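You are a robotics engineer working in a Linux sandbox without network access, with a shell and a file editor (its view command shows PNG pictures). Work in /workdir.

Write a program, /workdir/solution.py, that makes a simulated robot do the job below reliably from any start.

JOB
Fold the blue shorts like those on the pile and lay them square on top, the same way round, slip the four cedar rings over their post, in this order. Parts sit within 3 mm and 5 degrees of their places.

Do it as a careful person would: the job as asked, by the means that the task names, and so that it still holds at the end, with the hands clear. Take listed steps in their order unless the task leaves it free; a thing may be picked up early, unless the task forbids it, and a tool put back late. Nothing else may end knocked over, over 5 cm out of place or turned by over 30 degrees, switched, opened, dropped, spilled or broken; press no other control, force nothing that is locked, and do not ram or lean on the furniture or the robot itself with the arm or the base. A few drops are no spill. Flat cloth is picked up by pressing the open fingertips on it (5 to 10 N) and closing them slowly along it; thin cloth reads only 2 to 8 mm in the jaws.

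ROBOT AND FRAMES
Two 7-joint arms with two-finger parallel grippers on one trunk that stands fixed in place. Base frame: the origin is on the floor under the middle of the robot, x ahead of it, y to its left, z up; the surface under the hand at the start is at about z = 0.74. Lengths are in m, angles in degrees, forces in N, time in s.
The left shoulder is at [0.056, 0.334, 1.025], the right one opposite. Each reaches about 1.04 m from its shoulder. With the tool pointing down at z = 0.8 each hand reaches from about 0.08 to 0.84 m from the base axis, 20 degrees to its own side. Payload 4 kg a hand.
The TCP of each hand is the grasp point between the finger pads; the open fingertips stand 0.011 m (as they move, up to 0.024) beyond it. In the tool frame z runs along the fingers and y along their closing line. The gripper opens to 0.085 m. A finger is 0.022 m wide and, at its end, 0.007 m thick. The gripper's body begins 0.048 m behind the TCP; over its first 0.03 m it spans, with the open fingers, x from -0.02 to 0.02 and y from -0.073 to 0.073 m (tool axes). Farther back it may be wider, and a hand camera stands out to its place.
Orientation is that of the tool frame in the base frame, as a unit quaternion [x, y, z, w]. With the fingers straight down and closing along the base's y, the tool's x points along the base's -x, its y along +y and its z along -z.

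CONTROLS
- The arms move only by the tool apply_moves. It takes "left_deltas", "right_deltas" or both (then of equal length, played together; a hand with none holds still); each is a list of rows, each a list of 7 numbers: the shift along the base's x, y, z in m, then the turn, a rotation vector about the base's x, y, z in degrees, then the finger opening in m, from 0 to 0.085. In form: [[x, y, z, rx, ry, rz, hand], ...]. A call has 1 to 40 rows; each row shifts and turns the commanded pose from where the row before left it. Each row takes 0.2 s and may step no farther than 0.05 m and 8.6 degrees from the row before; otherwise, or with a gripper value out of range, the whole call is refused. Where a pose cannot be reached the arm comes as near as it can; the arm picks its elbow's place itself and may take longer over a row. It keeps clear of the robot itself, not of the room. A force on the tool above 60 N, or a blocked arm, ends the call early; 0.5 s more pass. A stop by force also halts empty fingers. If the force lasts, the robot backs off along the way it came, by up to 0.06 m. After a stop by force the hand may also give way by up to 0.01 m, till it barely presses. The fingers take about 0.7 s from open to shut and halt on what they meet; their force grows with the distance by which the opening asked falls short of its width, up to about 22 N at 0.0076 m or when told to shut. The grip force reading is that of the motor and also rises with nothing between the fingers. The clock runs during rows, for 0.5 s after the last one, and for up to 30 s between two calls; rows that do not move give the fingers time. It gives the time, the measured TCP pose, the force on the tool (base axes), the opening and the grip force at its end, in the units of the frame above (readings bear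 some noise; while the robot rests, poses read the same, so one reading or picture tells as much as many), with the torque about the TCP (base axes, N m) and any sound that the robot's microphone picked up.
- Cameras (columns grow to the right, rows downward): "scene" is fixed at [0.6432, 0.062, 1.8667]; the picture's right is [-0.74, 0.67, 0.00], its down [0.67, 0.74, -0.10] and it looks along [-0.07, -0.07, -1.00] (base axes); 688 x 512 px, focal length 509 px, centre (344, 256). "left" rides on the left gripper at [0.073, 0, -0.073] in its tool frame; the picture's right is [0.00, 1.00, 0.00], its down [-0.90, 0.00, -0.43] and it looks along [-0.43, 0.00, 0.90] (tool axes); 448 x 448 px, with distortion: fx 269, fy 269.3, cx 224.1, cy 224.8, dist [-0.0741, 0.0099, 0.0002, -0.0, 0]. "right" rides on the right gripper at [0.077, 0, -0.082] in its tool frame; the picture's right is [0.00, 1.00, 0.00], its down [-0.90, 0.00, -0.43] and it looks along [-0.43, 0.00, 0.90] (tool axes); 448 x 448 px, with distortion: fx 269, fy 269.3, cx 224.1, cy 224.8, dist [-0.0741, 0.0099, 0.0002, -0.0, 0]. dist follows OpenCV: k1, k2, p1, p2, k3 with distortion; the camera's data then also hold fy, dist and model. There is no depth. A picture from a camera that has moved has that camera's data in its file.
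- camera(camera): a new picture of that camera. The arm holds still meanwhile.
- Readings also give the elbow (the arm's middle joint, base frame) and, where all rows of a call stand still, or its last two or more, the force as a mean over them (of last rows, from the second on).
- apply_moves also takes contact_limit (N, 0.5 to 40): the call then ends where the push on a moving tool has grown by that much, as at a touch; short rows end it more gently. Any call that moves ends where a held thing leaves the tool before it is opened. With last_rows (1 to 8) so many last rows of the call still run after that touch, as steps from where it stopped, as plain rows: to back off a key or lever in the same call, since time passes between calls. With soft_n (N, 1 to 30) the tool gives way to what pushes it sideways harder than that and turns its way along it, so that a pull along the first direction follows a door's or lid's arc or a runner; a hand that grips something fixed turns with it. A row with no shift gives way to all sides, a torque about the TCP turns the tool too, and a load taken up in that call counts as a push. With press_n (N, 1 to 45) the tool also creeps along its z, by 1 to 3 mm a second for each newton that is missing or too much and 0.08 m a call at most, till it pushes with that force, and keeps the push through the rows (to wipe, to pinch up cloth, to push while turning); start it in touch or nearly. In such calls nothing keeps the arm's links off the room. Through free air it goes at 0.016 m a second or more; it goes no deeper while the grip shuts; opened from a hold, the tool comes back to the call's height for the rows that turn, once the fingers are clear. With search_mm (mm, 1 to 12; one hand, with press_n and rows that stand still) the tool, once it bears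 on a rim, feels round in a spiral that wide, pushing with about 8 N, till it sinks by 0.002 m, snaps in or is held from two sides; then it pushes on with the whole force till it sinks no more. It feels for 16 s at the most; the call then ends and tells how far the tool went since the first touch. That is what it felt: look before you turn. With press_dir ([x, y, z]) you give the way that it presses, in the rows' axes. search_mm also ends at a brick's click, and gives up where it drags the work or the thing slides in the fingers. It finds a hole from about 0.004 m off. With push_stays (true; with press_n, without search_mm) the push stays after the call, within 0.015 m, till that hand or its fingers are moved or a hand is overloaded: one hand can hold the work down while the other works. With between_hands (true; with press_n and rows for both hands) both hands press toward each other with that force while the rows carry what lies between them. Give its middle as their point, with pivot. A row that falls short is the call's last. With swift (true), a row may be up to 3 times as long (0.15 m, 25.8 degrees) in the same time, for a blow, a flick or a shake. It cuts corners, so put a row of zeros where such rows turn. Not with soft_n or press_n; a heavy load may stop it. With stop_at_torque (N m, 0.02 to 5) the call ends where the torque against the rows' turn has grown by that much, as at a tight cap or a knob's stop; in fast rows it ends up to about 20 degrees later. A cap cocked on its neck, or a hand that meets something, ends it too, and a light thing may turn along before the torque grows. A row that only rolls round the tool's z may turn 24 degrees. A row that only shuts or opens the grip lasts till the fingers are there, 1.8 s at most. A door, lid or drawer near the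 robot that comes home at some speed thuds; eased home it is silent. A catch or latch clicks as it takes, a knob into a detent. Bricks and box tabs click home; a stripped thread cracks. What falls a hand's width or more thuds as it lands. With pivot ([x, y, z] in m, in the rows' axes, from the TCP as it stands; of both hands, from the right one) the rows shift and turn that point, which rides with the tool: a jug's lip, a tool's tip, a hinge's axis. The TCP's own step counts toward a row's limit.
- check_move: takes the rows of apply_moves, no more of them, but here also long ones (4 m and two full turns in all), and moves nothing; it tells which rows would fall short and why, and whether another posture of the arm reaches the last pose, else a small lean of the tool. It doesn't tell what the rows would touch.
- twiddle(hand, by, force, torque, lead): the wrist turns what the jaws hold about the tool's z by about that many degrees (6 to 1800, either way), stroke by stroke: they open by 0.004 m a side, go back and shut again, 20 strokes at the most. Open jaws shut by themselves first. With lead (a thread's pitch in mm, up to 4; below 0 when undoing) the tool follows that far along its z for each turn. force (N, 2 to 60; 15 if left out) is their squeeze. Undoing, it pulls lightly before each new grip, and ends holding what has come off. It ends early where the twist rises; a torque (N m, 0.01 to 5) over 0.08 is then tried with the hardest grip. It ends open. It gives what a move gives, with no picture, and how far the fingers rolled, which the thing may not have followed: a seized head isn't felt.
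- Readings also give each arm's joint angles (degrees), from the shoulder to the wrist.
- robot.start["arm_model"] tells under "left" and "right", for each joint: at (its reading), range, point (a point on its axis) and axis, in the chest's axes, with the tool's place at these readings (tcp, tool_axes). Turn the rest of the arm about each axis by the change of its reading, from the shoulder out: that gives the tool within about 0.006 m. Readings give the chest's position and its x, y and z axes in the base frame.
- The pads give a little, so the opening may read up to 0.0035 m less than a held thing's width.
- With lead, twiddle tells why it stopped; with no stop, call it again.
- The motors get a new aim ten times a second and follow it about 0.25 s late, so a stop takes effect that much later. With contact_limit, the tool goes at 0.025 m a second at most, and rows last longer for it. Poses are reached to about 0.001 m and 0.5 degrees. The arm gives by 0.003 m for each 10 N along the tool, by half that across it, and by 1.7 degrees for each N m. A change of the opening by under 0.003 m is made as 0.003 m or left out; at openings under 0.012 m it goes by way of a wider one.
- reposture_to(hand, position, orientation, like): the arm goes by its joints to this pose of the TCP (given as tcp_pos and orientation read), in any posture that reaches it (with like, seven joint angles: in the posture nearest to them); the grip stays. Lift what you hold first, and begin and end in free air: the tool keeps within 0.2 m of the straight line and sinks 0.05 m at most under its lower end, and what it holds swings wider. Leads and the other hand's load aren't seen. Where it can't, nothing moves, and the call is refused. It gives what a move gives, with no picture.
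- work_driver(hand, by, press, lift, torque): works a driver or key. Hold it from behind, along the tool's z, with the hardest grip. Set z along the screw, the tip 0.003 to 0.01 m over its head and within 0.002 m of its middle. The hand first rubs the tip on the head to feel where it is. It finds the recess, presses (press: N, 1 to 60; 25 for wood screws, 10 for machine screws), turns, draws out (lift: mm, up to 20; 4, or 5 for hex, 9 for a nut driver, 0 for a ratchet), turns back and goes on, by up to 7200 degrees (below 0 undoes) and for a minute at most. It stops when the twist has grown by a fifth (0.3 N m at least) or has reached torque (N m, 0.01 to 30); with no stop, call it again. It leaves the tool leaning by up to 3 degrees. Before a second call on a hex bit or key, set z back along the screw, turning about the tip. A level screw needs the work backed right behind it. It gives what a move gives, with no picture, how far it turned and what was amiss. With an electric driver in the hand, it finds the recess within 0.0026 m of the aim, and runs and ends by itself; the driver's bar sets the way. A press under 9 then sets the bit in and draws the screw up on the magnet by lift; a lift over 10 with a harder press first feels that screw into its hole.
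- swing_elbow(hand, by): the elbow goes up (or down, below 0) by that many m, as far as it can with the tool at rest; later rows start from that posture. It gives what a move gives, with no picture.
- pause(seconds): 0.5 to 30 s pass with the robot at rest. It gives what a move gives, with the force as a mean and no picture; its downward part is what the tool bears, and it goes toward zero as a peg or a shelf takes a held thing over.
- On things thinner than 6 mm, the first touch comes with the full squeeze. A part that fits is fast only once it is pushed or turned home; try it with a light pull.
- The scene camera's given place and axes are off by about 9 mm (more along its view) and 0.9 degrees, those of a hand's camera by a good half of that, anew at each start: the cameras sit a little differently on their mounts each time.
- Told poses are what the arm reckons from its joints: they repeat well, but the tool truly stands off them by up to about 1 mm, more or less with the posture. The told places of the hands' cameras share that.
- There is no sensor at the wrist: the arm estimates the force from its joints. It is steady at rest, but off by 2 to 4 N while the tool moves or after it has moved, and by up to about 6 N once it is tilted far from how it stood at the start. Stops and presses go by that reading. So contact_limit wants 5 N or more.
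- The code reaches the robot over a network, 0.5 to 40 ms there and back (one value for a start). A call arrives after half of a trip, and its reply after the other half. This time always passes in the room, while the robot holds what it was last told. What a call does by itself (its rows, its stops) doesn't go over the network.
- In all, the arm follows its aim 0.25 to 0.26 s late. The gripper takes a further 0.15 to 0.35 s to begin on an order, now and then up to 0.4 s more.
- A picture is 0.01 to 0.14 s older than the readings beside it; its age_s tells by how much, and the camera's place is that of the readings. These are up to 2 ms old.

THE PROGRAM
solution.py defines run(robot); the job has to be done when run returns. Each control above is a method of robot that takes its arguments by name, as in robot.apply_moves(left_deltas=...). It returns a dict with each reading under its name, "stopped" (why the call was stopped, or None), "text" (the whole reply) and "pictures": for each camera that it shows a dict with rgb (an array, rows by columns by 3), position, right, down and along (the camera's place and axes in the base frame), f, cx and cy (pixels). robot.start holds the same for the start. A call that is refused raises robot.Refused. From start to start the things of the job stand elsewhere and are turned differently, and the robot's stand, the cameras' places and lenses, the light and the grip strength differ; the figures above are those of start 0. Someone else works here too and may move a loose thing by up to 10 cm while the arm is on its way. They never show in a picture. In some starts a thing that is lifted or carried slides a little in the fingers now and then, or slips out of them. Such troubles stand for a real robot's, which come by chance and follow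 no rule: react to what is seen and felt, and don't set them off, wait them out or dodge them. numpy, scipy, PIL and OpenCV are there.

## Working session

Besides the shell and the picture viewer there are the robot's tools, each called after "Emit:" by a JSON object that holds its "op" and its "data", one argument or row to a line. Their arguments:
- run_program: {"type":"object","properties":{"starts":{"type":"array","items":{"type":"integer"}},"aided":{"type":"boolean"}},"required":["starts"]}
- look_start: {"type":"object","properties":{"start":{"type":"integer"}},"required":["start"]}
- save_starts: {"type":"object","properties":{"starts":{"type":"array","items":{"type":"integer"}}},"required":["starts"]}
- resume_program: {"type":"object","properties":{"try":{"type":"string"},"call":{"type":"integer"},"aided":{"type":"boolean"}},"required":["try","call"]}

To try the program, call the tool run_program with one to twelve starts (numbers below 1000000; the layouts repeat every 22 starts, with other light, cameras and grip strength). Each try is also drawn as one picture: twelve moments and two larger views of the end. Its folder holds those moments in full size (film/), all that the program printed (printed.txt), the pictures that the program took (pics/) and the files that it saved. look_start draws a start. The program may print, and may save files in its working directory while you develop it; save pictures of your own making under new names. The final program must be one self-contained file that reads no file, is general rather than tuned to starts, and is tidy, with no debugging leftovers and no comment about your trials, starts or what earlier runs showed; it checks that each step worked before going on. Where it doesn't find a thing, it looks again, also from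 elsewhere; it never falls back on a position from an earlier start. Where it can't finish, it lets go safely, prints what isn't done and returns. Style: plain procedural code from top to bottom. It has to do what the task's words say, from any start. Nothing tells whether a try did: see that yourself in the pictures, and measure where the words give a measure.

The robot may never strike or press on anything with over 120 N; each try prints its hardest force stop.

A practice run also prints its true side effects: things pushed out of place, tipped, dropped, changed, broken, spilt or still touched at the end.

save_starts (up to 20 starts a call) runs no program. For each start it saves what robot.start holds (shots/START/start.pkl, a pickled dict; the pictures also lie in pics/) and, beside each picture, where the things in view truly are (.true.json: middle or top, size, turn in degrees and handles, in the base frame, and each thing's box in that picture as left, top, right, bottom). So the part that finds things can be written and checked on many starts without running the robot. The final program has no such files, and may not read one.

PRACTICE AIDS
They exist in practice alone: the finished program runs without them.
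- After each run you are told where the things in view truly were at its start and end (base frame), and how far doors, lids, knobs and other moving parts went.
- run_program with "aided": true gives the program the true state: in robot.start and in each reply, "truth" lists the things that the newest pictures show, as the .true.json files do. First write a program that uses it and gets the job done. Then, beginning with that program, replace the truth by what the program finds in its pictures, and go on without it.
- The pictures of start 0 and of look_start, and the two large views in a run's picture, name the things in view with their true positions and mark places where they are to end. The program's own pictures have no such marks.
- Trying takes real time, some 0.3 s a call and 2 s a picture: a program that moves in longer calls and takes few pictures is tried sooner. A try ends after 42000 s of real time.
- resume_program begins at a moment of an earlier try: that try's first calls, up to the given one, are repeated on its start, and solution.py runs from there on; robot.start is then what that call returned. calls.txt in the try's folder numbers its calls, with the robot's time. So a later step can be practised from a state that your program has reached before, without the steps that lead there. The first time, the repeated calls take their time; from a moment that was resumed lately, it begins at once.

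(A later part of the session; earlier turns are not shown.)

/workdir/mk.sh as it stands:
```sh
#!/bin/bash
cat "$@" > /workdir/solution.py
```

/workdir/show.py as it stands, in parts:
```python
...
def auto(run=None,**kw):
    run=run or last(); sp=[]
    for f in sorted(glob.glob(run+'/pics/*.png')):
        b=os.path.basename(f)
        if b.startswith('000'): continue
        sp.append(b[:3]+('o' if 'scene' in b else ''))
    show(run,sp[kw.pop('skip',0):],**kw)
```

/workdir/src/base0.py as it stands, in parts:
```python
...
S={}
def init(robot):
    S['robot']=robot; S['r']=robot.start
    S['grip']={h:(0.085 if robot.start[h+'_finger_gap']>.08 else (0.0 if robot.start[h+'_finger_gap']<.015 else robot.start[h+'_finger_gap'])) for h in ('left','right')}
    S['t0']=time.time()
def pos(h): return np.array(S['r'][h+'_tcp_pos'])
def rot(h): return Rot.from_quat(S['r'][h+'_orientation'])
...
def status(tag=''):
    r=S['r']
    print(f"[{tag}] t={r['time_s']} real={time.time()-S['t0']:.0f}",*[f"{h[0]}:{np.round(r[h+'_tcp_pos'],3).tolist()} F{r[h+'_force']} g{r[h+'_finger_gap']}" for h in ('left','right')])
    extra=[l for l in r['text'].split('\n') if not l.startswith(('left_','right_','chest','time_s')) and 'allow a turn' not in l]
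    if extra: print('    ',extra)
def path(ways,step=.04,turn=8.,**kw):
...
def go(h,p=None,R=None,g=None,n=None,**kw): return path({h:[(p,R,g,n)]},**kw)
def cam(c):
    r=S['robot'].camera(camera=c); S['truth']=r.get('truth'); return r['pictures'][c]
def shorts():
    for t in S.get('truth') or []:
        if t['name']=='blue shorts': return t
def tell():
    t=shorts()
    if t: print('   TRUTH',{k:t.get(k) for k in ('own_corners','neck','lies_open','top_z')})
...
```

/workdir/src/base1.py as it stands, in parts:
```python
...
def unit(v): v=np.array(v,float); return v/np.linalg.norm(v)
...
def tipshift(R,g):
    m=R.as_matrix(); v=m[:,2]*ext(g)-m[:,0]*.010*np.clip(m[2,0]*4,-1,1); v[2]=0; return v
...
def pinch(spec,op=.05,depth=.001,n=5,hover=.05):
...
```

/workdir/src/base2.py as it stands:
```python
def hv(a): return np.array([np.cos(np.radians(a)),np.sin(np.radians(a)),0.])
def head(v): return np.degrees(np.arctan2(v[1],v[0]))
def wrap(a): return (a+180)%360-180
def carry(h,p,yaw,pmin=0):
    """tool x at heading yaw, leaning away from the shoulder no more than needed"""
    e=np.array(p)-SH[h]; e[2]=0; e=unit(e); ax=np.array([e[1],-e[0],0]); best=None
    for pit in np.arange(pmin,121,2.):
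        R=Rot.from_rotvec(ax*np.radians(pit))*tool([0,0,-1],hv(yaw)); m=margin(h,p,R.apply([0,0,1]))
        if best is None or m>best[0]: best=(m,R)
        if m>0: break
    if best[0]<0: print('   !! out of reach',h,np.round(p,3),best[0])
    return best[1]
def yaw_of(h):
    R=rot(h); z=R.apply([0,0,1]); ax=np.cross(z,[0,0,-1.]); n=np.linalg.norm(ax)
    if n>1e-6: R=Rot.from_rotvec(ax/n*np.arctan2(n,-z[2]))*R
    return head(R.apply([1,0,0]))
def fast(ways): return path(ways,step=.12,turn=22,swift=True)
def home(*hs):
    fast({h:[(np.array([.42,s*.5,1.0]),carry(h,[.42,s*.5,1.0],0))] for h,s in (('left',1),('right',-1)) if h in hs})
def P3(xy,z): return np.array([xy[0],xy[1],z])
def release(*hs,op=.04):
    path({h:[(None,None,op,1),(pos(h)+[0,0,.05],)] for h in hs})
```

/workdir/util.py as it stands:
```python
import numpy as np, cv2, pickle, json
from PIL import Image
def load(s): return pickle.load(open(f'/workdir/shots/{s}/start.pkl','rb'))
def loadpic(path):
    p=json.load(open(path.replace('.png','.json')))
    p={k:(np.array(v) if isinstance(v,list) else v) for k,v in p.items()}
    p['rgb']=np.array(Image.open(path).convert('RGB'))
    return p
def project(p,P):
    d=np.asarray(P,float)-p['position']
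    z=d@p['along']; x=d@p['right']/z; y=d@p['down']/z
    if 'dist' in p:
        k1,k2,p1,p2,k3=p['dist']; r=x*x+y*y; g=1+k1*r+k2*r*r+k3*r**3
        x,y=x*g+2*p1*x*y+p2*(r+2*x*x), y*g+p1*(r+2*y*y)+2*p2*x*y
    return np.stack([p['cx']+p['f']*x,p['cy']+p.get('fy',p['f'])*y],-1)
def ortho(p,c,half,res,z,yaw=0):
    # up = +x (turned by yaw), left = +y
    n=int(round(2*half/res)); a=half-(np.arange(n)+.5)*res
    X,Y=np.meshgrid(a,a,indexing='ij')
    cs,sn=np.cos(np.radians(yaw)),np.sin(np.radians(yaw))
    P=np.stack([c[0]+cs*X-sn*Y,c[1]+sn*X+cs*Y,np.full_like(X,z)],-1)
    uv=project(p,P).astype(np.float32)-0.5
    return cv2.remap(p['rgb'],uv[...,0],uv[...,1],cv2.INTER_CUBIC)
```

View /workdir/v/a.png

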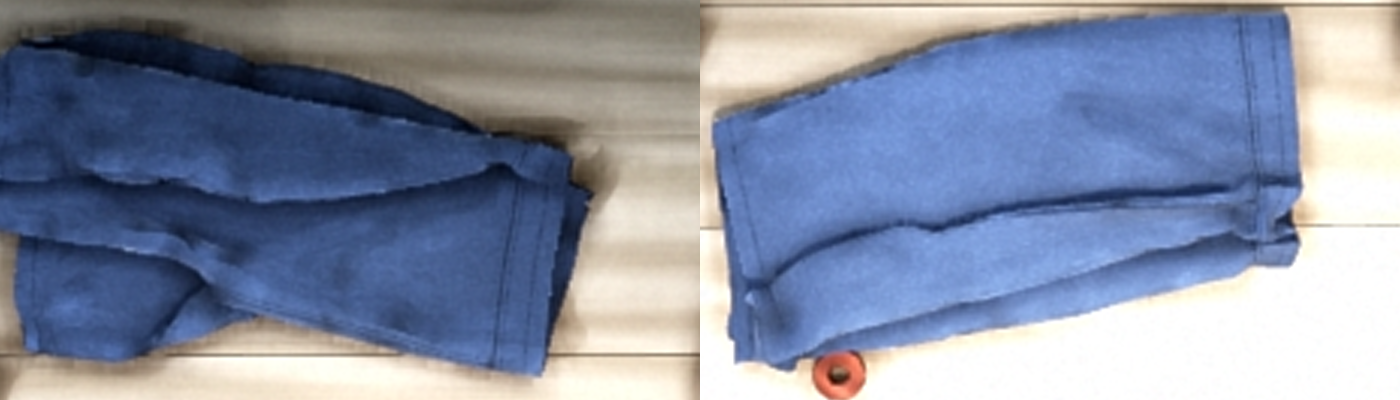

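View /workdir/runs/012_start11/film.png

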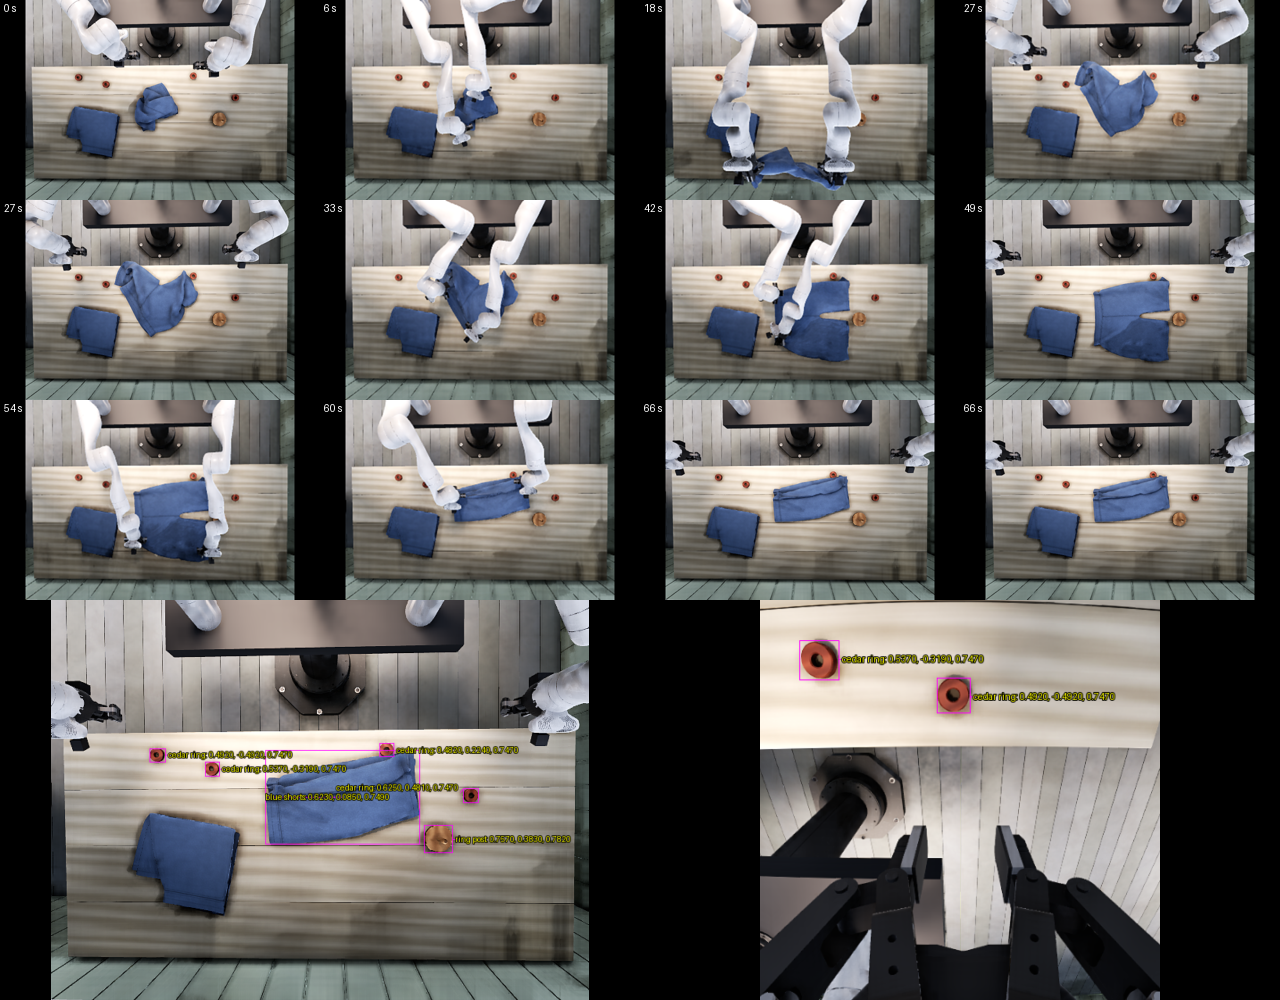

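```bash
cd /workdir; python3 -c "
from util import *
T=[]
for s in range(24):
    for c in ('scene','right','left'):
        for x in json.load(open(f'shots/{s}/pics/000_{c}.true.json'))['things']:
            if x['name']=='folded shorts': print(s,c,x)
"
python3 -c "
from util import *
T=[]
for s in (4,21,16):
  p=load(s)['pictures']['scene']
  x=[x for c in ('scene','right','left') for x in json.load(open(f'shots/{s}/pics/000_{c}.true.json'))['things'] if x['name']=='folded shorts' and x['centre'][2]>.76][0]
  im=np.ascontiguousarray(ortho(p,x['centre'],.2,.0008,.772,x['yaw']+90)); im=(255*(im/255.)**.7).astype(np.uint8)
  cv2.rectangle(im,(250-int(.1585/.0008),250-int(.139/.0008)),(250+int(.1585/.0008),250+int(.139/.0008)),(255,0,0),1); T.append(im)
Image.fromarray(np.hstack(T)).save('v/a.png')
"
```

```text
4 scene {'name': 'folded shorts', 'centre': [0.731, -0.082, 0.764], 'size': [0.317, 0.278, 0.016], 'yaw': -83.0, 'tilt': 0, 'foot_top_z': [0.756, 0.772], 'box': [0, 172, 174, 367]}
4 right {'name': 'folded shorts', 'centre': [0.731, -0.082, 0.764], 'size': [0.317, 0.278, 0.016], 'yaw': -83.0, 'tilt': 0, 'foot_top_z': [0.756, 0.772], 'box': [90, 293, 261, 402]}
4 left {'name': 'folded shorts', 'centre': [0.731, -0.082, 0.764], 'size': [0.317, 0.278, 0.016], 'yaw': -83.0, 'tilt': 0, 'foot_top_z': [0.756, 0.772], 'box': [-11, 285, 28, 348]}
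6 scene {'name': 'folded shorts', 'centre': [0.821, -0.346, 0.764], 'size': [0.317, 0.278, 0.016], 'yaw': -75.0, 'tilt': 0, 'foot_top_z': [0.756, 0.772], 'box': [206, 472, 296, 512]}
6 right {'name': 'folded shorts', 'centre': [0.821, -0.346, 0.764], 'size': [0.317, 0.278, 0.016], 'yaw': -75.0, 'tilt': 0, 'foot_top_z': [0.756, 0.772], 'box': [-7, 251, 195, 379]}
6 left {'name': 'folded shorts', 'centre': [0.821, -0.346, 0.764], 'size': [0.317, 0.278, 0.016], 'yaw': -75.0, 'tilt': 0, 'foot_top_z': [0.756, 0.772]}
8 scene {'name': 'folded shorts', 'centre': [0.734, -0.452, 0.764], 'size': [0.317, 0.278, 0.016], 'yaw': -80.0, 'tilt': 0, 'foot_top_z': [0.756, 0.772], 'box': [24, 351, 198, 512]}
8 scene {'name': 'folded shorts', 'centre': [0.728, -0.448, 0.748], 'size': [0.317, 0.278, 0.016], 'yaw': -83.0, 'tilt': 0, 'foot_top_z': [0.737, 0.758], 'box': [55, 356, 201, 512]}
8 right {'name': 'folded shorts', 'centre': [0.734, -0.452, 0.764], 'size': [0.317, 0.278, 0.016], 'yaw': -80.0, 'tilt': 0, 'foot_top_z': [0.756, 0.772], 'box': [-12, 235, 204, 373]}
8 right {'name': 'folded shorts', 'centre': [0.728, -0.448, 0.748], 'size': [0.317, 0.278, 0.016], 'yaw': -83.0, 'tilt': 0, 'foot_top_z': [0.737, 0.758], 'box': [1, 235, 206, 361]}
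8 left {'name': 'folded shorts', 'centre': [0.734, -0.452, 0.764], 'size': [0.317, 0.278, 0.016], 'yaw': -80.0, 'tilt': 0, 'foot_top_z': [0.756, 0.772], 'box': [-11, 278, 32, 345]}
8 left {'name': 'folded shorts', 'centre': [0.728, -0.448, 0.748], 'size': [0.317, 0.278, 0.016], 'yaw': -83.0, 'tilt': 0, 'foot_top_z': [0.737, 0.758], 'box': [-12, 259, 37, 338]}
16 scene {'name': 'folded shorts', 'centre': [0.723, -0.429, 0.764], 'size': [0.317, 0.278, 0.016], 'yaw': -69.0, 'tilt': 0, 'foot_top_z': [0.756, 0.772], 'box': [127, 256, 259, 378]}
16 scene {'name': 'folded shorts', 'centre': [0.71, -0.419, 0.748], 'size': [0.317, 0.278, 0.016], 'yaw': -72.0, 'tilt': 0, 'foot_top_z': [0.737, 0.758], 'box': [156, 275, 264, 383]}
16 right {'name': 'folded shorts', 'centre': [0.723, -0.429, 0.764], 'size': [0.317, 0.278, 0.016], 'yaw': -69.0, 'tilt': 0, 'foot_top_z': [0.756, 0.772], 'box': [29, 227, 247, 373]}
16 right {'name': 'folded shorts', 'centre': [0.71, -0.419, 0.748], 'size': [0.317, 0.278, 0.016], 'yaw': -72.0, 'tilt': 0, 'foot_top_z': [0.737, 0.758], 'box': [41, 227, 249, 347]}
16 left {'name': 'folded shorts', 'centre': [0.723, -0.429, 0.764], 'size': [0.317, 0.278, 0.016], 'yaw': -69.0, 'tilt': 0, 'foot_top_z': [0.756, 0.772], 'box': [-12, 270, 44, 345]}
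16 left {'name': 'folded shorts', 'centre': [0.71, -0.419, 0.748], 'size': [0.317, 0.278, 0.016], 'yaw': -72.0, 'tilt': 0, 'foot_top_z': [0.737, 0.758], 'box': [-12, 254, 52, 334]}
20 scene {'name': 'folded shorts', 'centre': [0.405, -0.814, 0.764], 'size': [0.317, 0.278, 0.016], 'yaw': -135.0, 'tilt': 0, 'foot_top_z': [0.756, 0.772], 'box': [92, 417, 294, 512]}
20 scene {'name': 'folded shorts', 'centre': [0.399, -0.808, 0.748], 'size': [0.317, 0.278, 0.016], 'yaw': -138.0, 'tilt': 0, 'foot_top_z': [0.737, 0.758], 'box': [242, 420, 298, 512]}
20 right {'name': 'folded shorts', 'centre': [0.405, -0.814, 0.764], 'size': [0.317, 0.278, 0.016], 'yaw': -135.0, 'tilt': 0, 'foot_top_z': [0.756, 0.772], 'box': [-12, -11, 180, 217]}
20 right {'name': 'folded shorts', 'centre': [0.399, -0.808, 0.748], 'size': [0.317, 0.278, 0.016], 'yaw': -138.0, 'tilt': 0, 'foot_top_z': [0.737, 0.758], 'box': [56, 69, 181, 218]}
20 left {'name': 'folded shorts', 'centre': [0.405, -0.814, 0.764], 'size': [0.317, 0.278, 0.016], 'yaw': -135.0, 'tilt': 0, 'foot_top_z': [0.756, 0.772]}
20 left {'name': 'folded shorts', 'centre': [0.399, -0.808, 0.748], 'size': [0.317, 0.278, 0.016], 'yaw': -138.0, 'tilt': 0, 'foot_top_z': [0.737, 0.758]}
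21 scene {'name': 'folded shorts', 'centre': [0.713, -0.333, 0.764], 'size': [0.317, 0.278, 0.016], 'yaw': -92.0, 'tilt': 0, 'foot_top_z': [0.756, 0.772], 'box': [73, 420, 275, 512]}
21 scene {'name': 'folded shorts', 'centre': [0.704, -0.332, 0.748], 'size': [0.317, 0.278, 0.016], 'yaw': -94.0, 'tilt': 0, 'foot_top_z': [0.737, 0.758], 'box': [247, 425, 280, 512]}
21 right {'name': 'folded shorts', 'centre': [0.713, -0.333, 0.764], 'size': [0.317, 0.278, 0.016], 'yaw': -92.0, 'tilt': 0, 'foot_top_z': [0.756, 0.772], 'box': [-12, 255, 150, 387]}
21 right {'name': 'folded shorts', 'centre': [0.704, -0.332, 0.748], 'size': [0.317, 0.278, 0.016], 'yaw': -94.0, 'tilt': 0, 'foot_top_z': [0.737, 0.758], 'box': [-12, 250, 152, 382]}
21 left {'name': 'folded shorts', 'centre': [0.713, -0.333, 0.764], 'size': [0.317, 0.278, 0.016], 'yaw': -92.0, 'tilt': 0, 'foot_top_z': [0.756, 0.772], 'box': [-11, 301, 7, 340]}
21 left {'name': 'folded shorts', 'centre': [0.704, -0.332, 0.748], 'size': [0.317, 0.278, 0.016], 'yaw': -94.0, 'tilt': 0, 'foot_top_z': [0.737, 0.758], 'box': [-11, 278, 14, 339]}
```

View /workdir/v/a.png

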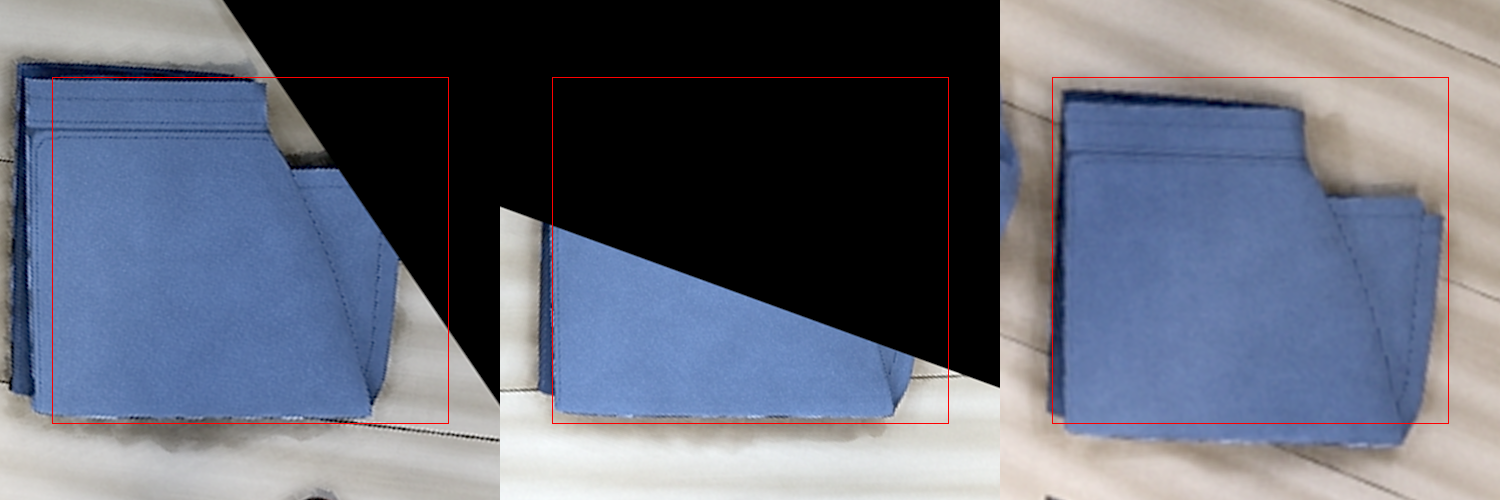

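```bash
cd /workdir; python3 -c "
from util import *
p=loadpic('runs/007_start11/pics/034_scene.png')
im=ortho(p,(.7,0),.45,.001,.745).astype(float)
r,g,b=im.transpose(2,0,1); s=r+g+b+20
for nm,c in (('ring',(.537,-.319)),('post',(.757,.383))):
    i,j=int((.45-(c[0]-.7))/.001),int((.45-c[1])/.001)
    m=((r-b)/s>.18); m[:max(i-70,0)]=0;m[i+70:]=0;m[:,:max(j-70,0)]=0;m[:,j+70:]=0
    ii,jj=np.nonzero(m); print(nm,.7+.45-(ii.mean()+.5)*.001-c[0],.45-(jj.mean()+.5)*.001-c[1],len(ii))
m=((b-r)/s>.1).astype(np.uint8); n,l,st,ce=cv2.connectedComponentsWithStats(m); k=1+np.argmax(st[1:,4])
c=max(cv2.findContours((l==k).astype(np.uint8),0,1)[0],key=len); a=cv2.approxPolyDP(c,8,True)[:,0]
print(np.round(np.c_[1.15-a[:,1]*.001,.45-a[:,0]*.001],3))
k=l[200,850]; c=max(cv2.findContours((l==k).astype(np.uint8),0,1)[0],key=len); a=cv2.approxPolyDP(c,8,True)[:,0]
p=loadpic('runs/007_start11/pics/034_scene.png'); im=ortho(p,(.85,-.38),.25,.001,.772).astype(float); r,g,b=im.transpose(2,0,1); m=((b-r)/(r+g+b+20)>.1).astype(np.uint8)
c=max(cv2.findContours(m,0,1)[0],key=len); a=cv2.approxPolyDP(c,6,True)[:,0]
print(np.round(np.c_[1.1-a[:,1]*.001,-.13-a[:,0]*.001],3))
Image.fromarray(im.astype(np.uint8)).save('v/a.png')
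"
```

```text
ring 0.001324468085106223 0.03947492401215802 1316
post -0.0035262308313156465 0.03297941888619854 4956
[[ 0.965 -0.069]
 [ 0.949  0.13 ]
 [ 0.955  0.27 ]
 [ 0.919  0.268]
 [ 0.793  0.331]
 [ 0.645  0.364]
 [ 0.555  0.371]
 [ 0.488  0.355]
 [ 0.501  0.115]
 [ 0.653  0.101]
 [ 0.679  0.083]
 [ 0.646  0.06 ]
 [ 0.493  0.04 ]
 [ 0.513 -0.209]
 [ 0.61  -0.199]
 [ 0.777 -0.152]
 [ 0.93  -0.074]]
[[ 0.985 -0.238]
 [ 0.737 -0.193]
 [ 0.724 -0.206]
 [ 0.677 -0.46 ]
 [ 0.715 -0.483]
 [ 0.846 -0.516]
 [ 0.864 -0.499]
 [ 0.881 -0.431]
 [ 0.911 -0.419]
 [ 0.946 -0.422]]
```

View /workdir/v/a.png

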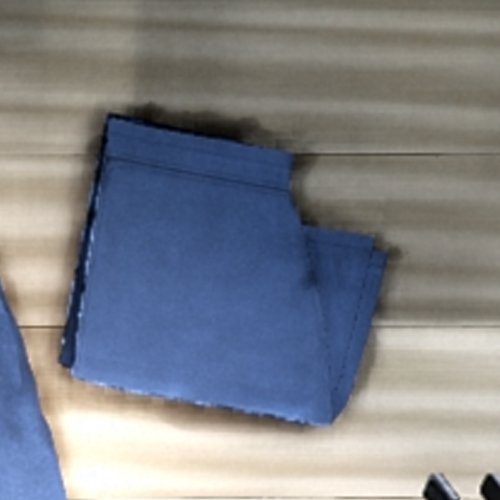

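```bash
cd /workdir; cat > src/e8.py <<'E'
def proj(p,P):
    d=np.asarray(P,float)-p['position']; z=d@p['along']
    return np.stack([p['cx']+p['f']*(d@p['right'])/z,p['cy']+p['f']*(d@p['down'])/z],-1)
def blue(p,P):
    uv=proj(p,P+[0,.036,0]).astype(np.float32)-.5; c=cv2.remap(np.asarray(p['rgb']),uv[None,:,0],uv[None,:,1],cv2.INTER_LINEAR)[0].astype(float)
    return (c[:,2]-c[:,0])/(c.sum(1)+20)>.1
def run(robot):
    init(robot); print(time.time())
    cam('scene'); t=shorts()
    O=np.array(t['own_corners'])[:,:2]; W1,W2=O[2],O[3]
    u=unit(W2-W1); d=np.array([-u[1],u[0]]); hd=head(u)
    sep=.302; ax=3; c1=np.array([.485,0,.774]); dl=hv(ax)
    pinch({'left':(W2-u*.02+d*.018,hd+15),'right':(W1+u*.02+d*.018,hd)},op=.04)
    y0={h:yaw_of(h)-hd for h in ('left','right')}
    W={'left':[],'right':[]}
    for c,a in [([.70,-.07,.9],45),([.72,-.02,1.14],75),(c1+dl*.38+[0,0,.47],90+ax),(c1+dl*.47+[0,0,.46],90+ax),(c1+dl*.32+[0,0,.28],90+ax),(c1+dl*.16+[0,0,.12],90+ax),(c1,90+ax)]:
        for h,s in (('left',1),('right',-1)):
            p=c+s*hv(a)*sep/2; W[h].append((p,carry(h,p,y0[h]+a)))
    path(W,step=.05); status('laid')
    release('left','right'); fast({h:[(np.array([.36,s*.42,.95]),carry(h,[.36,s*.42,.95],0))] for h,s in (('left',1),('right',-1))})
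    p=cam('scene');tell(); t=shorts(); N=np.array(t['neck']); O=np.array(t['own_corners'])
    a=unit((O[0]+O[1])/2-N); a[2]=0; a=unit(a); b=np.array([-a[1],a[0],0]); N[2]=.745
    s=np.arange(-.1,.1,.001); m=blue(p,N+a*.425+s[:,None]*b); gap=s[~m]; print('gap',gap.min() if len(gap) else None,gap.max() if len(gap) else None)
    I=N+a*.43+b*(gap.mean() if len(gap) else 0); ax=head(I-N); a=hv(ax)
    C=N+a*.016
    for op,dp in ((.05,-.001),(.06,-.005),(.085,-.006)):
        pinch({'left':(C,ax+90)},op=op,depth=dp,hover=.03); g=S['r']['left_finger_gap']
        go('left',pos('left')+[0,0,.035]); status('lifted'); cam('left'); cam('scene'); tell()
        if S['r']['left_finger_gap']>.0055: break
        path({'left':[(pos('left')-[0,0,.03],),(None,None,op,1)]})
    pinch({'right':(I,ax+90)},op=.085,depth=-.001,hover=.03); cam('right')
    L=np.linalg.norm((pos('right')+tipshift(rot('right'),.01)-pos('left'))[:2]); print('L',L)
    pa=-9; A=hv(pa); Bv=hv(pa+90); K=np.array([.724,-.242,0])
    i1=K+A*(.186-.03)-Bv*.012; c1=i1-A*L
    c0,i0=pos('left'),pos('right'); W={'left':[],'right':[]}
    def add(c,i):
        yw=head(i-c); W['left'].append((c,carry('left',c,yw))); W['right'].append((i,carry('right',i,yw)))
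    add(P3(c0,.90),P3(i0,.92)); add(P3(c0,1.02),P3(i0,1.10))
    path(W,step=.05); status('hang'); cam('scene'); tell(); W={'left':[],'right':[]}
    for back,zc,zi in ((.10,1.03,1.11),(.25,1.02,1.10),(.17,.93,.98),(.08,.84,.875),(0,.785,.808)):
        add(P3(c1-Bv*back,zc),P3(i1-Bv*back,zi))
    path(W,step=.05); status('onpile'); cam('scene'); tell()
    release('right',op=.05); home('right'); cam('scene'); tell()
E
./mk.sh src/base0.py src/base1.py src/base2.py src/e8.py
```

```text
(no output)
```

Emit:
{"op": "resume_program", "data": {
  "try": "006_start11",
  "call": 16,
  "aided": true
}}

```text
start 11: the program ran to its end; ended at 92 s after 35 calls; force stops 1, the hardest at 74 N; side effects: none; picture: runs/013_start11/film.png
truly, at the start (base frame, m): blue shorts middle [0.687, -0.011, 0.766], its own corners (two of the hem, then the upper outer ends) [[0.717, 0.064, 0.741], [0.719, -0.112, 0.741], [0.683, 0.0, 0.761], [0.713, 0.009, 0.768]], the middle of its top edge [0.73, 0.059, 0.764], 21% lying open; ring post middle [0.757, 0.383, 0.782], turned -147.0 degrees; cedar ring middle [0.489, 0.225, 0.747], turned -121.0 degrees; cedar ring middle [0.625, 0.481, 0.747], turned -3.0 degrees; cedar ring middle [0.537, -0.319, 0.747], turned -75.0 degrees; cedar ring middle [0.492, -0.492, 0.747], turned 117.0 degrees
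truly, at the end (base frame, m): blue shorts middle [0.638, -0.002, 0.746], its own corners (two of the hem, then the upper outer ends) [[0.841, 0.27, 0.756], [0.875, -0.245, 0.748], [0.513, -0.154, 0.753], [0.487, 0.16, 0.754]], the middle of its top edge [0.522, 0.002, 0.756], 78% lying open; ring post middle [0.757, 0.383, 0.782], turned -147.0 degrees; cedar ring middle [0.489, 0.225, 0.747], turned -121.0 degrees; cedar ring middle [0.625, 0.481, 0.747], turned -3.0 degrees; cedar ring middle [0.537, -0.319, 0.747], turned -75.0 degrees; cedar ring middle [0.492, -0.492, 0.747], turned 117.0 degrees; folded shorts middle [0.828, -0.416, 0.764], turned -100.0 degrees; folded shorts middle [0.824, -0.407, 0.748], turned -102.0 degrees
84, 0.27, 0.757], [0.875, -0.245, 0.748], [0.515, -0.139, 0.752], [0.491, 0.145, 0.755]], 'neck': [0.525, 0.008, 0.791], 'lies_open': 0.76, 'top_z': 0.794}
[pressed] t=61.1 real=448 l:[0.541, 0.008, 0.75] F[-0.5, 0.4, 7.9] g0.088 r:[0.36, -0.42, 0.95] F[-0.6, 0.8, 0.3] g0.0404
     ['stops so far: 1, the hardest at 74 N']
[pinched] t=62.5 real=468 l:[0.541, 0.008, 0.764] F[-2.6, 1.1, 19.3] g0.05 r:[0.359, -0.42, 0.95] F[-0.6, 0.8, 0.3] g0.0404
     ['stops so far: 1, the hardest at 74 N']
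[lifted] t=63.5 real=482 l:[0.539, 0.011, 0.788] F[-1.0, 0.8, 0.6] g0.0028 r:[0.36, -0.42, 0.95] F[-0.6, 0.8, 0.4] g0.0404
     ['stops so far: 1, the hardest at 74 N', 'stopped in row 1 (left hand): the held thing left the tool; the commanded pose is now the measured one']
   TRUTH {'own_corners': [[0.84, 0.271, 0.756], [0.875, -0.245, 0.748], [0.515, -0.152, 0.752], [0.49, 0.155, 0.754]], 'neck': [0.524, 0.006, 0.773], 'lies_open': 0.78, 'top_z': 0.789}
[pressed] t=77.9 real=669 l:[0.539, 0.011, 0.758] F[-1.2, -0.3, -1.7] g0.0848 r:[0.937, 0.014, 0.765] F[-2.9, 0.3, 0.9] g0.0832
     ['right hand out of reach, approached as far as the arm can: row 21 (row 21: the arm would meet the other arm; short by 0.006 m and 0.0 degrees)', 'stops so far: 1, the hardest at 74 N']
[pinched] t=79.2 real=686 l:[0.539, 0.011, 0.758] F[-1.3, -0.2, -1.7] g0.0848 r:[0.937, 0.014, 0.766] F[-3.3, -0.1, 0.6] g0.0
     ['right hand out of reach, approached as far as the arm can: row 1 (row 1: the arm would meet the other arm; short by 0.006 m and 0.0 degrees)', 'stops so far: 1, the hardest at 74 N']
L 0.4137027643765554
[hang] t=82.2 real=702 l:[0.539, 0.01, 1.018] F[0.0, 0.4, -0.5] g0.0848 r:[0.937, 0.013, 1.1] F[-1.3, -0.9, 0.3] g0.0
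     ['stops so far: 1, the hardest at 74 N']
   TRUTH {'own_corners': [[0.841, 0.27, 0.756], [0.875, -0.245, 0.748], [0.513, -0.154, 0.753], [0.487, 0.16, 0.754]], 'neck': [0.522, 0.002, 0.756], 'lies_open': 0.78, 'top_z': 0.788}
[onpile] t=87.1 real=720 l:[0.468, -0.213, 0.786] F[-0.4, 0.6, 0.2] g0.0848 r:[0.876, -0.279, 0.807] F[0.0, -1.0, 0.5] g0.0
     ['stops so far: 1, the hardest at 74 N']
   TRUTH {'own_corners': [[0.841, 0.27, 0.756], [0.875, -0.245, 0.748], [0.513, -0.154, 0.753], [0.487, 0.16, 0.754]], 'neck': [0.522, 0.002, 0.756], 'lies_open': 0.78, 'top_z': 0.788}
   TRUTH {'own_corners': [[0.841, 0.27, 0.756], [0.875, -0.245, 0.748], [0.513, -0.154, 0.753], [0.487, 0.16, 0.754]], 'neck': [0.522, 0.002, 0.756], 'lies_open': 0.78, 'top_z': 0.788}
```

```bash
cd /workdir; python3 -c "
from show import *
auto(skip=2,cols=4,size=400,c=(.68,-.12),half=.45)
"
```

```text
(no output)
```

View /workdir/v/a.png

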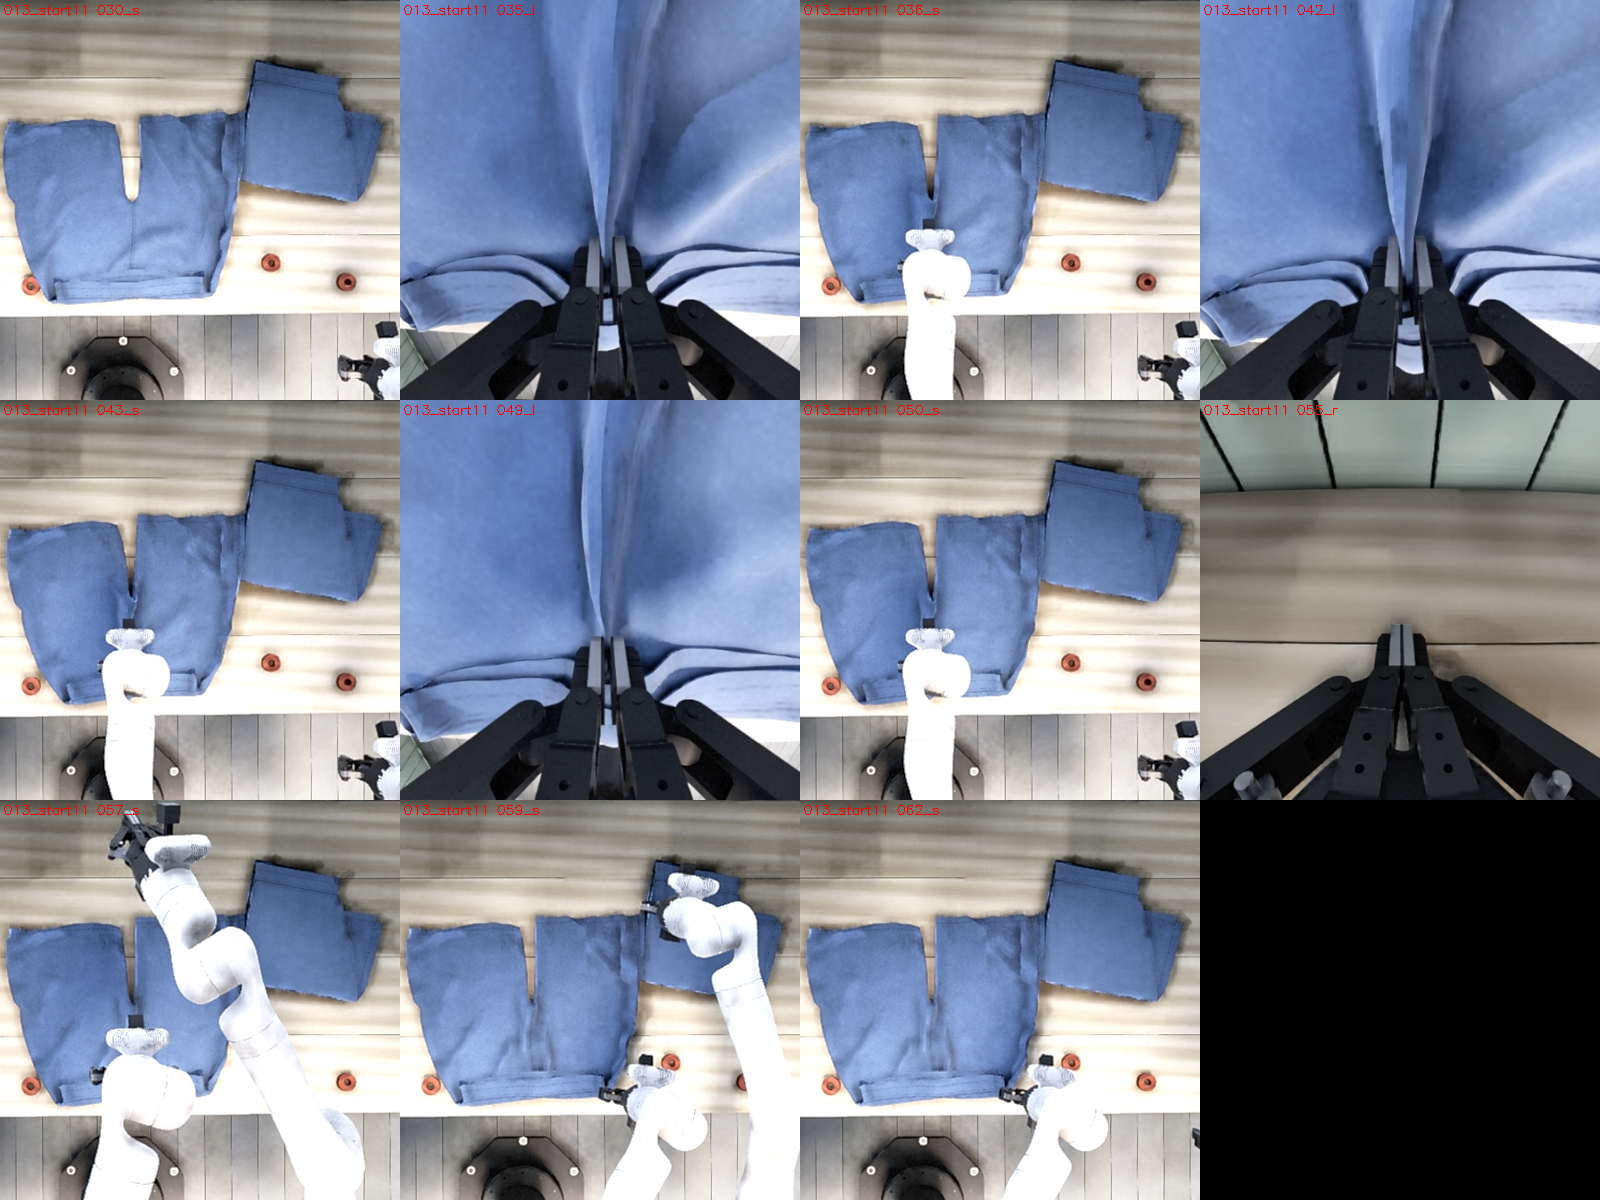

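```bash
cd /workdir; head -30 runs/013_start11/printed.txt | cut -c1-260; tail -36 runs/013_start11/calls.txt | tr '\n' ';'
```

```text
1798666785.213982
[pressed] t=31.7 real=24 l:[0.837, -0.032, 0.769] F[-1.6, 0.9, 3.7] g0.0396 r:[0.57, -0.2, 0.766] F[-1.4, -0.1, 5.5] g0.04
[pinched] t=33.4 real=58 l:[0.834, -0.037, 0.77] F[-4.3, -0.7, 6.8] g0.0088 r:[0.574, -0.199, 0.767] F[1.4, 2.7, 9.0] g0.008
[laid] t=41.0 real=197 l:[0.48, 0.155, 0.772] F[1.3, -2.3, 7.3] g0.0084 r:[0.489, -0.151, 0.772] F[2.2, 3.0, 4.8] g0.0052
   TRUTH {'own_corners': [[0.855, 0.273, 0.757], [0.879, -0.246, 0.748], [0.51, -0.162, 0.751], [0.494, 0.173, 0.754]], 'neck': [0.524, 0.009, 0.747], 'lies_open': 0.8, 'top_z': 0.792}
gap -0.1 0.09900000000000017
[pressed] t=50.1 real=297 l:[0.541, 0.008, 0.764] F[-1.1, 0.2, 6.8] g0.0496 r:[0.36, -0.42, 0.95] F[-0.5, 0.0, -1.0] g0.0404
[pinched] t=51.5 real=318 l:[0.542, 0.011, 0.767] F[-0.1, 3.4, 13.0] g0.0056 r:[0.36, -0.42, 0.95] F[-0.4, -0.3, -1.0] g0.0404
[lifted] t=53.0 real=339 l:[0.539, 0.011, 0.795] F[0.2, -0.2, -0.6] g0.004 r:[0.36, -0.42, 0.95] F[-0.5, 0.1, -0.6] g0.0404
   TRUTH {'own_corners': [[0.847, 0.27, 0.757], [0.877, -0.245, 0.748], [0.515, -0.146, 0.752], [0.494, 0.158, 0.754]], 'neck': [0.525, 0.008, 0.789], 'lies_open': 0.78, 'top_z': 0.793}
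[pressed] t=56.1 real=380 l:[0.541, 0.009, 0.761] F[-4.6, 1.4, 11.7] g0.0616 r:[0.359, -0.42, 0.95] F[0.1, -0.5, 0.4] g0.0404
[pinched] t=57.5 real=398 l:[0.544, 0.008, 0.766] F[-1.5, 3.3, 24.2] g0.0312 r:[0.359, -0.42, 0.95] F[0.0, -0.6, 0.4] g0.0404
[lifted] t=58.3 real=408 l:[0.539, 0.01, 0.786] F[0.0, 0.9, -0.8] g0.0048 r:[0.36, -0.42, 0.949] F[-0.3, 0.0, 0.1] g0.0404
   TRUTH {'own_corners': [[0.84, 0.27, 0.757], [0.875, -0.245, 0.748], [0.515, -0.139, 0.752], [0.491, 0.145, 0.755]], 'neck': [0.525, 0.008, 0.791], 'lies_open': 0.76, 'top_z': 0.794}
[pressed] t=61.1 real=448 l:[0.541, 0.008, 0.75] F[-0.5, 0.4, 7.9] g0.088 r:[0.36, -0.42, 0.95] F[-0.6, 0.8, 0.3] g0.0404
     ['stops so far: 1, the hardest at 74 N']
[pinched] t=62.5 real=468 l:[0.541, 0.008, 0.764] F[-2.6, 1.1, 19.3] g0.05 r:[0.359, -0.42, 0.95] F[-0.6, 0.8, 0.3] g0.0404
     ['stops so far: 1, the hardest at 74 N']
[lifted] t=63.5 real=482 l:[0.539, 0.011, 0.788] F[-1.0, 0.8, 0.6] g0.0028 r:[0.36, -0.42, 0.95] F[-0.6, 0.8, 0.4] g0.0404
     ['stops so far: 1, the hardest at 74 N', 'stopped in row 1 (left hand): the held thing left the tool; the commanded pose is now the measured one']
   TRUTH {'own_corners': [[0.84, 0.271, 0.756], [0.875, -0.245, 0.748], [0.515, -0.152, 0.752], [0.49, 0.155, 0.754]], 'neck': [0.524, 0.006, 0.773], 'lies_open': 0.78, 'top_z': 0.789}
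[pressed] t=77.9 real=669 l:[0.539, 0.011, 0.758] F[-1.2, -0.3, -1.7] g0.0848 r:[0.937, 0.014, 0.765] F[-2.9, 0.3, 0.9] g0.0832
     ['right hand out of reach, approached as far as the arm can: row 21 (row 21: the arm would meet the other arm; short by 0.006 m and 0.0 degrees)', 'stops so far: 1, the hardest at 74 N']
[pinched] t=79.2 real=686 l:[0.539, 0.011, 0.758] F[-1.3, -0.2, -1.7] g0.0848 r:[0.937, 0.014, 0.766] F[-3.3, -0.1, 0.6] g0.0
     ['right hand out of reach, approached as far as the arm can: row 1 (row 1: the arm would meet the other arm; short by 0.006 m and 0.0 degrees)', 'stops so far: 1, the hardest at 74 N']
L 0.4137027643765554
[hang] t=82.2 real=702 l:[0.539, 0.01, 1.018] F[0.0, 0.4, -0.5] g0.0848 r:[0.937, 0.013, 1.1] F[-1.3, -0.9, 0.3] g0.0
     ['stops so far: 1, the hardest at 74 N']
   TRUTH {'own_corners': [[0.841, 0.27, 0.756], [0.875, -0.245, 0.748], [0.513, -0.154, 0.753], [0.487, 0.16, 0.754]], 'neck': [0.522, 0.002, 0.756], 'lies_open': 0.78, 'top_z': 0.788}
[onpile] t=87.1 real=720 l:[0.468, -0.213, 0.786] F[-0.4, 0.6, 0.2] g0.0848 r:[0.876, -0.279, 0.807] F[0.0, -1.0, 0.5] g0.0
16 27.2 s camera;17 27.3 s camera;18 31.7 s apply_moves;19 33.4 s apply_moves;20 41.0 s apply_moves;21 44.1 s apply_moves;22 45.6 s apply_moves;23 45.6 s camera;24 50.1 s apply_moves;25 51.5 s apply_moves;26 53.0 s apply_moves;27 53.0 s camera;28 53.0 s camera;29 54.8 s apply_moves;30 56.1 s apply_moves;31 57.5 s apply_moves;32 58.3 s apply_moves;33 58.3 s camera;34 58.3 s camera;35 59.3 s apply_moves;36 61.1 s apply_moves;37 62.5 s apply_moves;38 63.5 s apply_moves;39 63.5 s camera;40 63.5 s camera;41 65.5 s apply_moves;42 77.9 s apply_moves;43 79.2 s apply_moves;44 79.2 s camera;45 82.2 s apply_moves;46 82.3 s camera;47 87.1 s apply_moves;48 87.2 s camera;49 89.0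 s apply_moves;50 92.1 s apply_moves;51 92.1 s camera;
```

```bash
cd /workdir; cat > solution.py <<'E'
import os, time, random
def run(robot):
    print(os.getcwd(), os.getpid(), time.time(), random.SystemRandom().random(), robot.start['left_tcp_pos'])
E
```

```text
(no output)
```

Emit:
{"op": "run_program", "data": {
  "starts": [11,11,11,33],
  "aided": true
}}

```text
start 11: the program ran to its end; ended at 0 s after 0 calls; force stops 0; side effects: none; picture: runs/014_start11/film.png
truly, at the start (base frame, m): blue shorts middle [0.687, -0.011, 0.766], its own corners (two of the hem, then the upper outer ends) [[0.717, 0.064, 0.741], [0.719, -0.112, 0.741], [0.683, 0.0, 0.761], [0.713, 0.009, 0.768]], the middle of its top edge [0.73, 0.059, 0.764], 21% lying open; ring post middle [0.757, 0.383, 0.782], turned -147.0 degrees; cedar ring middle [0.489, 0.225, 0.747], turned -121.0 degrees; cedar ring middle [0.625, 0.481, 0.747], turned -3.0 degrees; cedar ring middle [0.537, -0.319, 0.747], turned -75.0 degrees; cedar ring middle [0.492, -0.492, 0.747], turned 117.0 degrees
truly, at the end (base frame, m): blue shorts middle [0.687, -0.011, 0.766], its own corners (two of the hem, then the upper outer ends) [[0.717, 0.064, 0.741], [0.719, -0.112, 0.741], [0.683, 0.0, 0.761], [0.713, 0.009, 0.768]], the middle of its top edge [0.73, 0.059, 0.764], 21% lying open; ring post middle [0.757, 0.383, 0.782], turned -147.0 degrees; cedar ring middle [0.489, 0.225, 0.747], turned -121.0 degrees; cedar ring middle [0.625, 0.481, 0.747], turned -3.0 degrees; cedar ring middle [0.537, -0.319, 0.747], turned -75.0 degrees; cedar ring middle [0.492, -0.492, 0.747], turned 117.0 degrees
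/workdir/runs/014_start11 3705 1798667726.0295334 0.9524914712370315 [0.4824, 0.2491, 1.0489]

start 33: the program ran to its end; ended at 0 s after 0 calls; force stops 0; side effects: none; picture: runs/014_start33/film.png
truly, at the start (base frame, m): blue shorts middle [0.687, -0.011, 0.766], its own corners (two of the hem, then the upper outer ends) [[0.717, 0.064, 0.741], [0.719, -0.112, 0.741], [0.683, 0.0, 0.761], [0.713, 0.009, 0.768]], the middle of its top edge [0.73, 0.059, 0.764], 21% lying open; ring post middle [0.757, 0.383, 0.782], turned -147.0 degrees; cedar ring middle [0.489, 0.225, 0.747], turned -121.0 degrees; cedar ring middle [0.625, 0.481, 0.747], turned -3.0 degrees; cedar ring middle [0.537, -0.319, 0.747], turned -75.0 degrees; cedar ring middle [0.492, -0.492, 0.747], turned 117.0 degrees
truly, at the end (base frame, m): blue shorts middle [0.687, -0.011, 0.766], its own corners (two of the hem, then the upper outer ends) [[0.717, 0.064, 0.741], [0.719, -0.112, 0.741], [0.683, 0.0, 0.761], [0.713, 0.009, 0.768]], the middle of its top edge [0.73, 0.059, 0.764], 21% lying open; ring post middle [0.757, 0.383, 0.782], turned -147.0 degrees; cedar ring middle [0.489, 0.225, 0.747], turned -121.0 degrees; cedar ring middle [0.625, 0.481, 0.747], turned -3.0 degrees; cedar ring middle [0.537, -0.319, 0.747], turned -75.0 degrees; cedar ring middle [0.492, -0.492, 0.747], turned 117.0 degrees
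/workdir/runs/014_start33 3709 1798667726.1840878 0.1987873275721549 [0.4631, 0.2845, 1.0661]
```

```bash
cd /workdir; ls runs
```

```text
003_start21
004_start21
005_start11
006_start11
006_start9
007_start11
008_start11
009_start11
010_start11
011_start11
012_start11
013_start11
014_start11
014_start33
```

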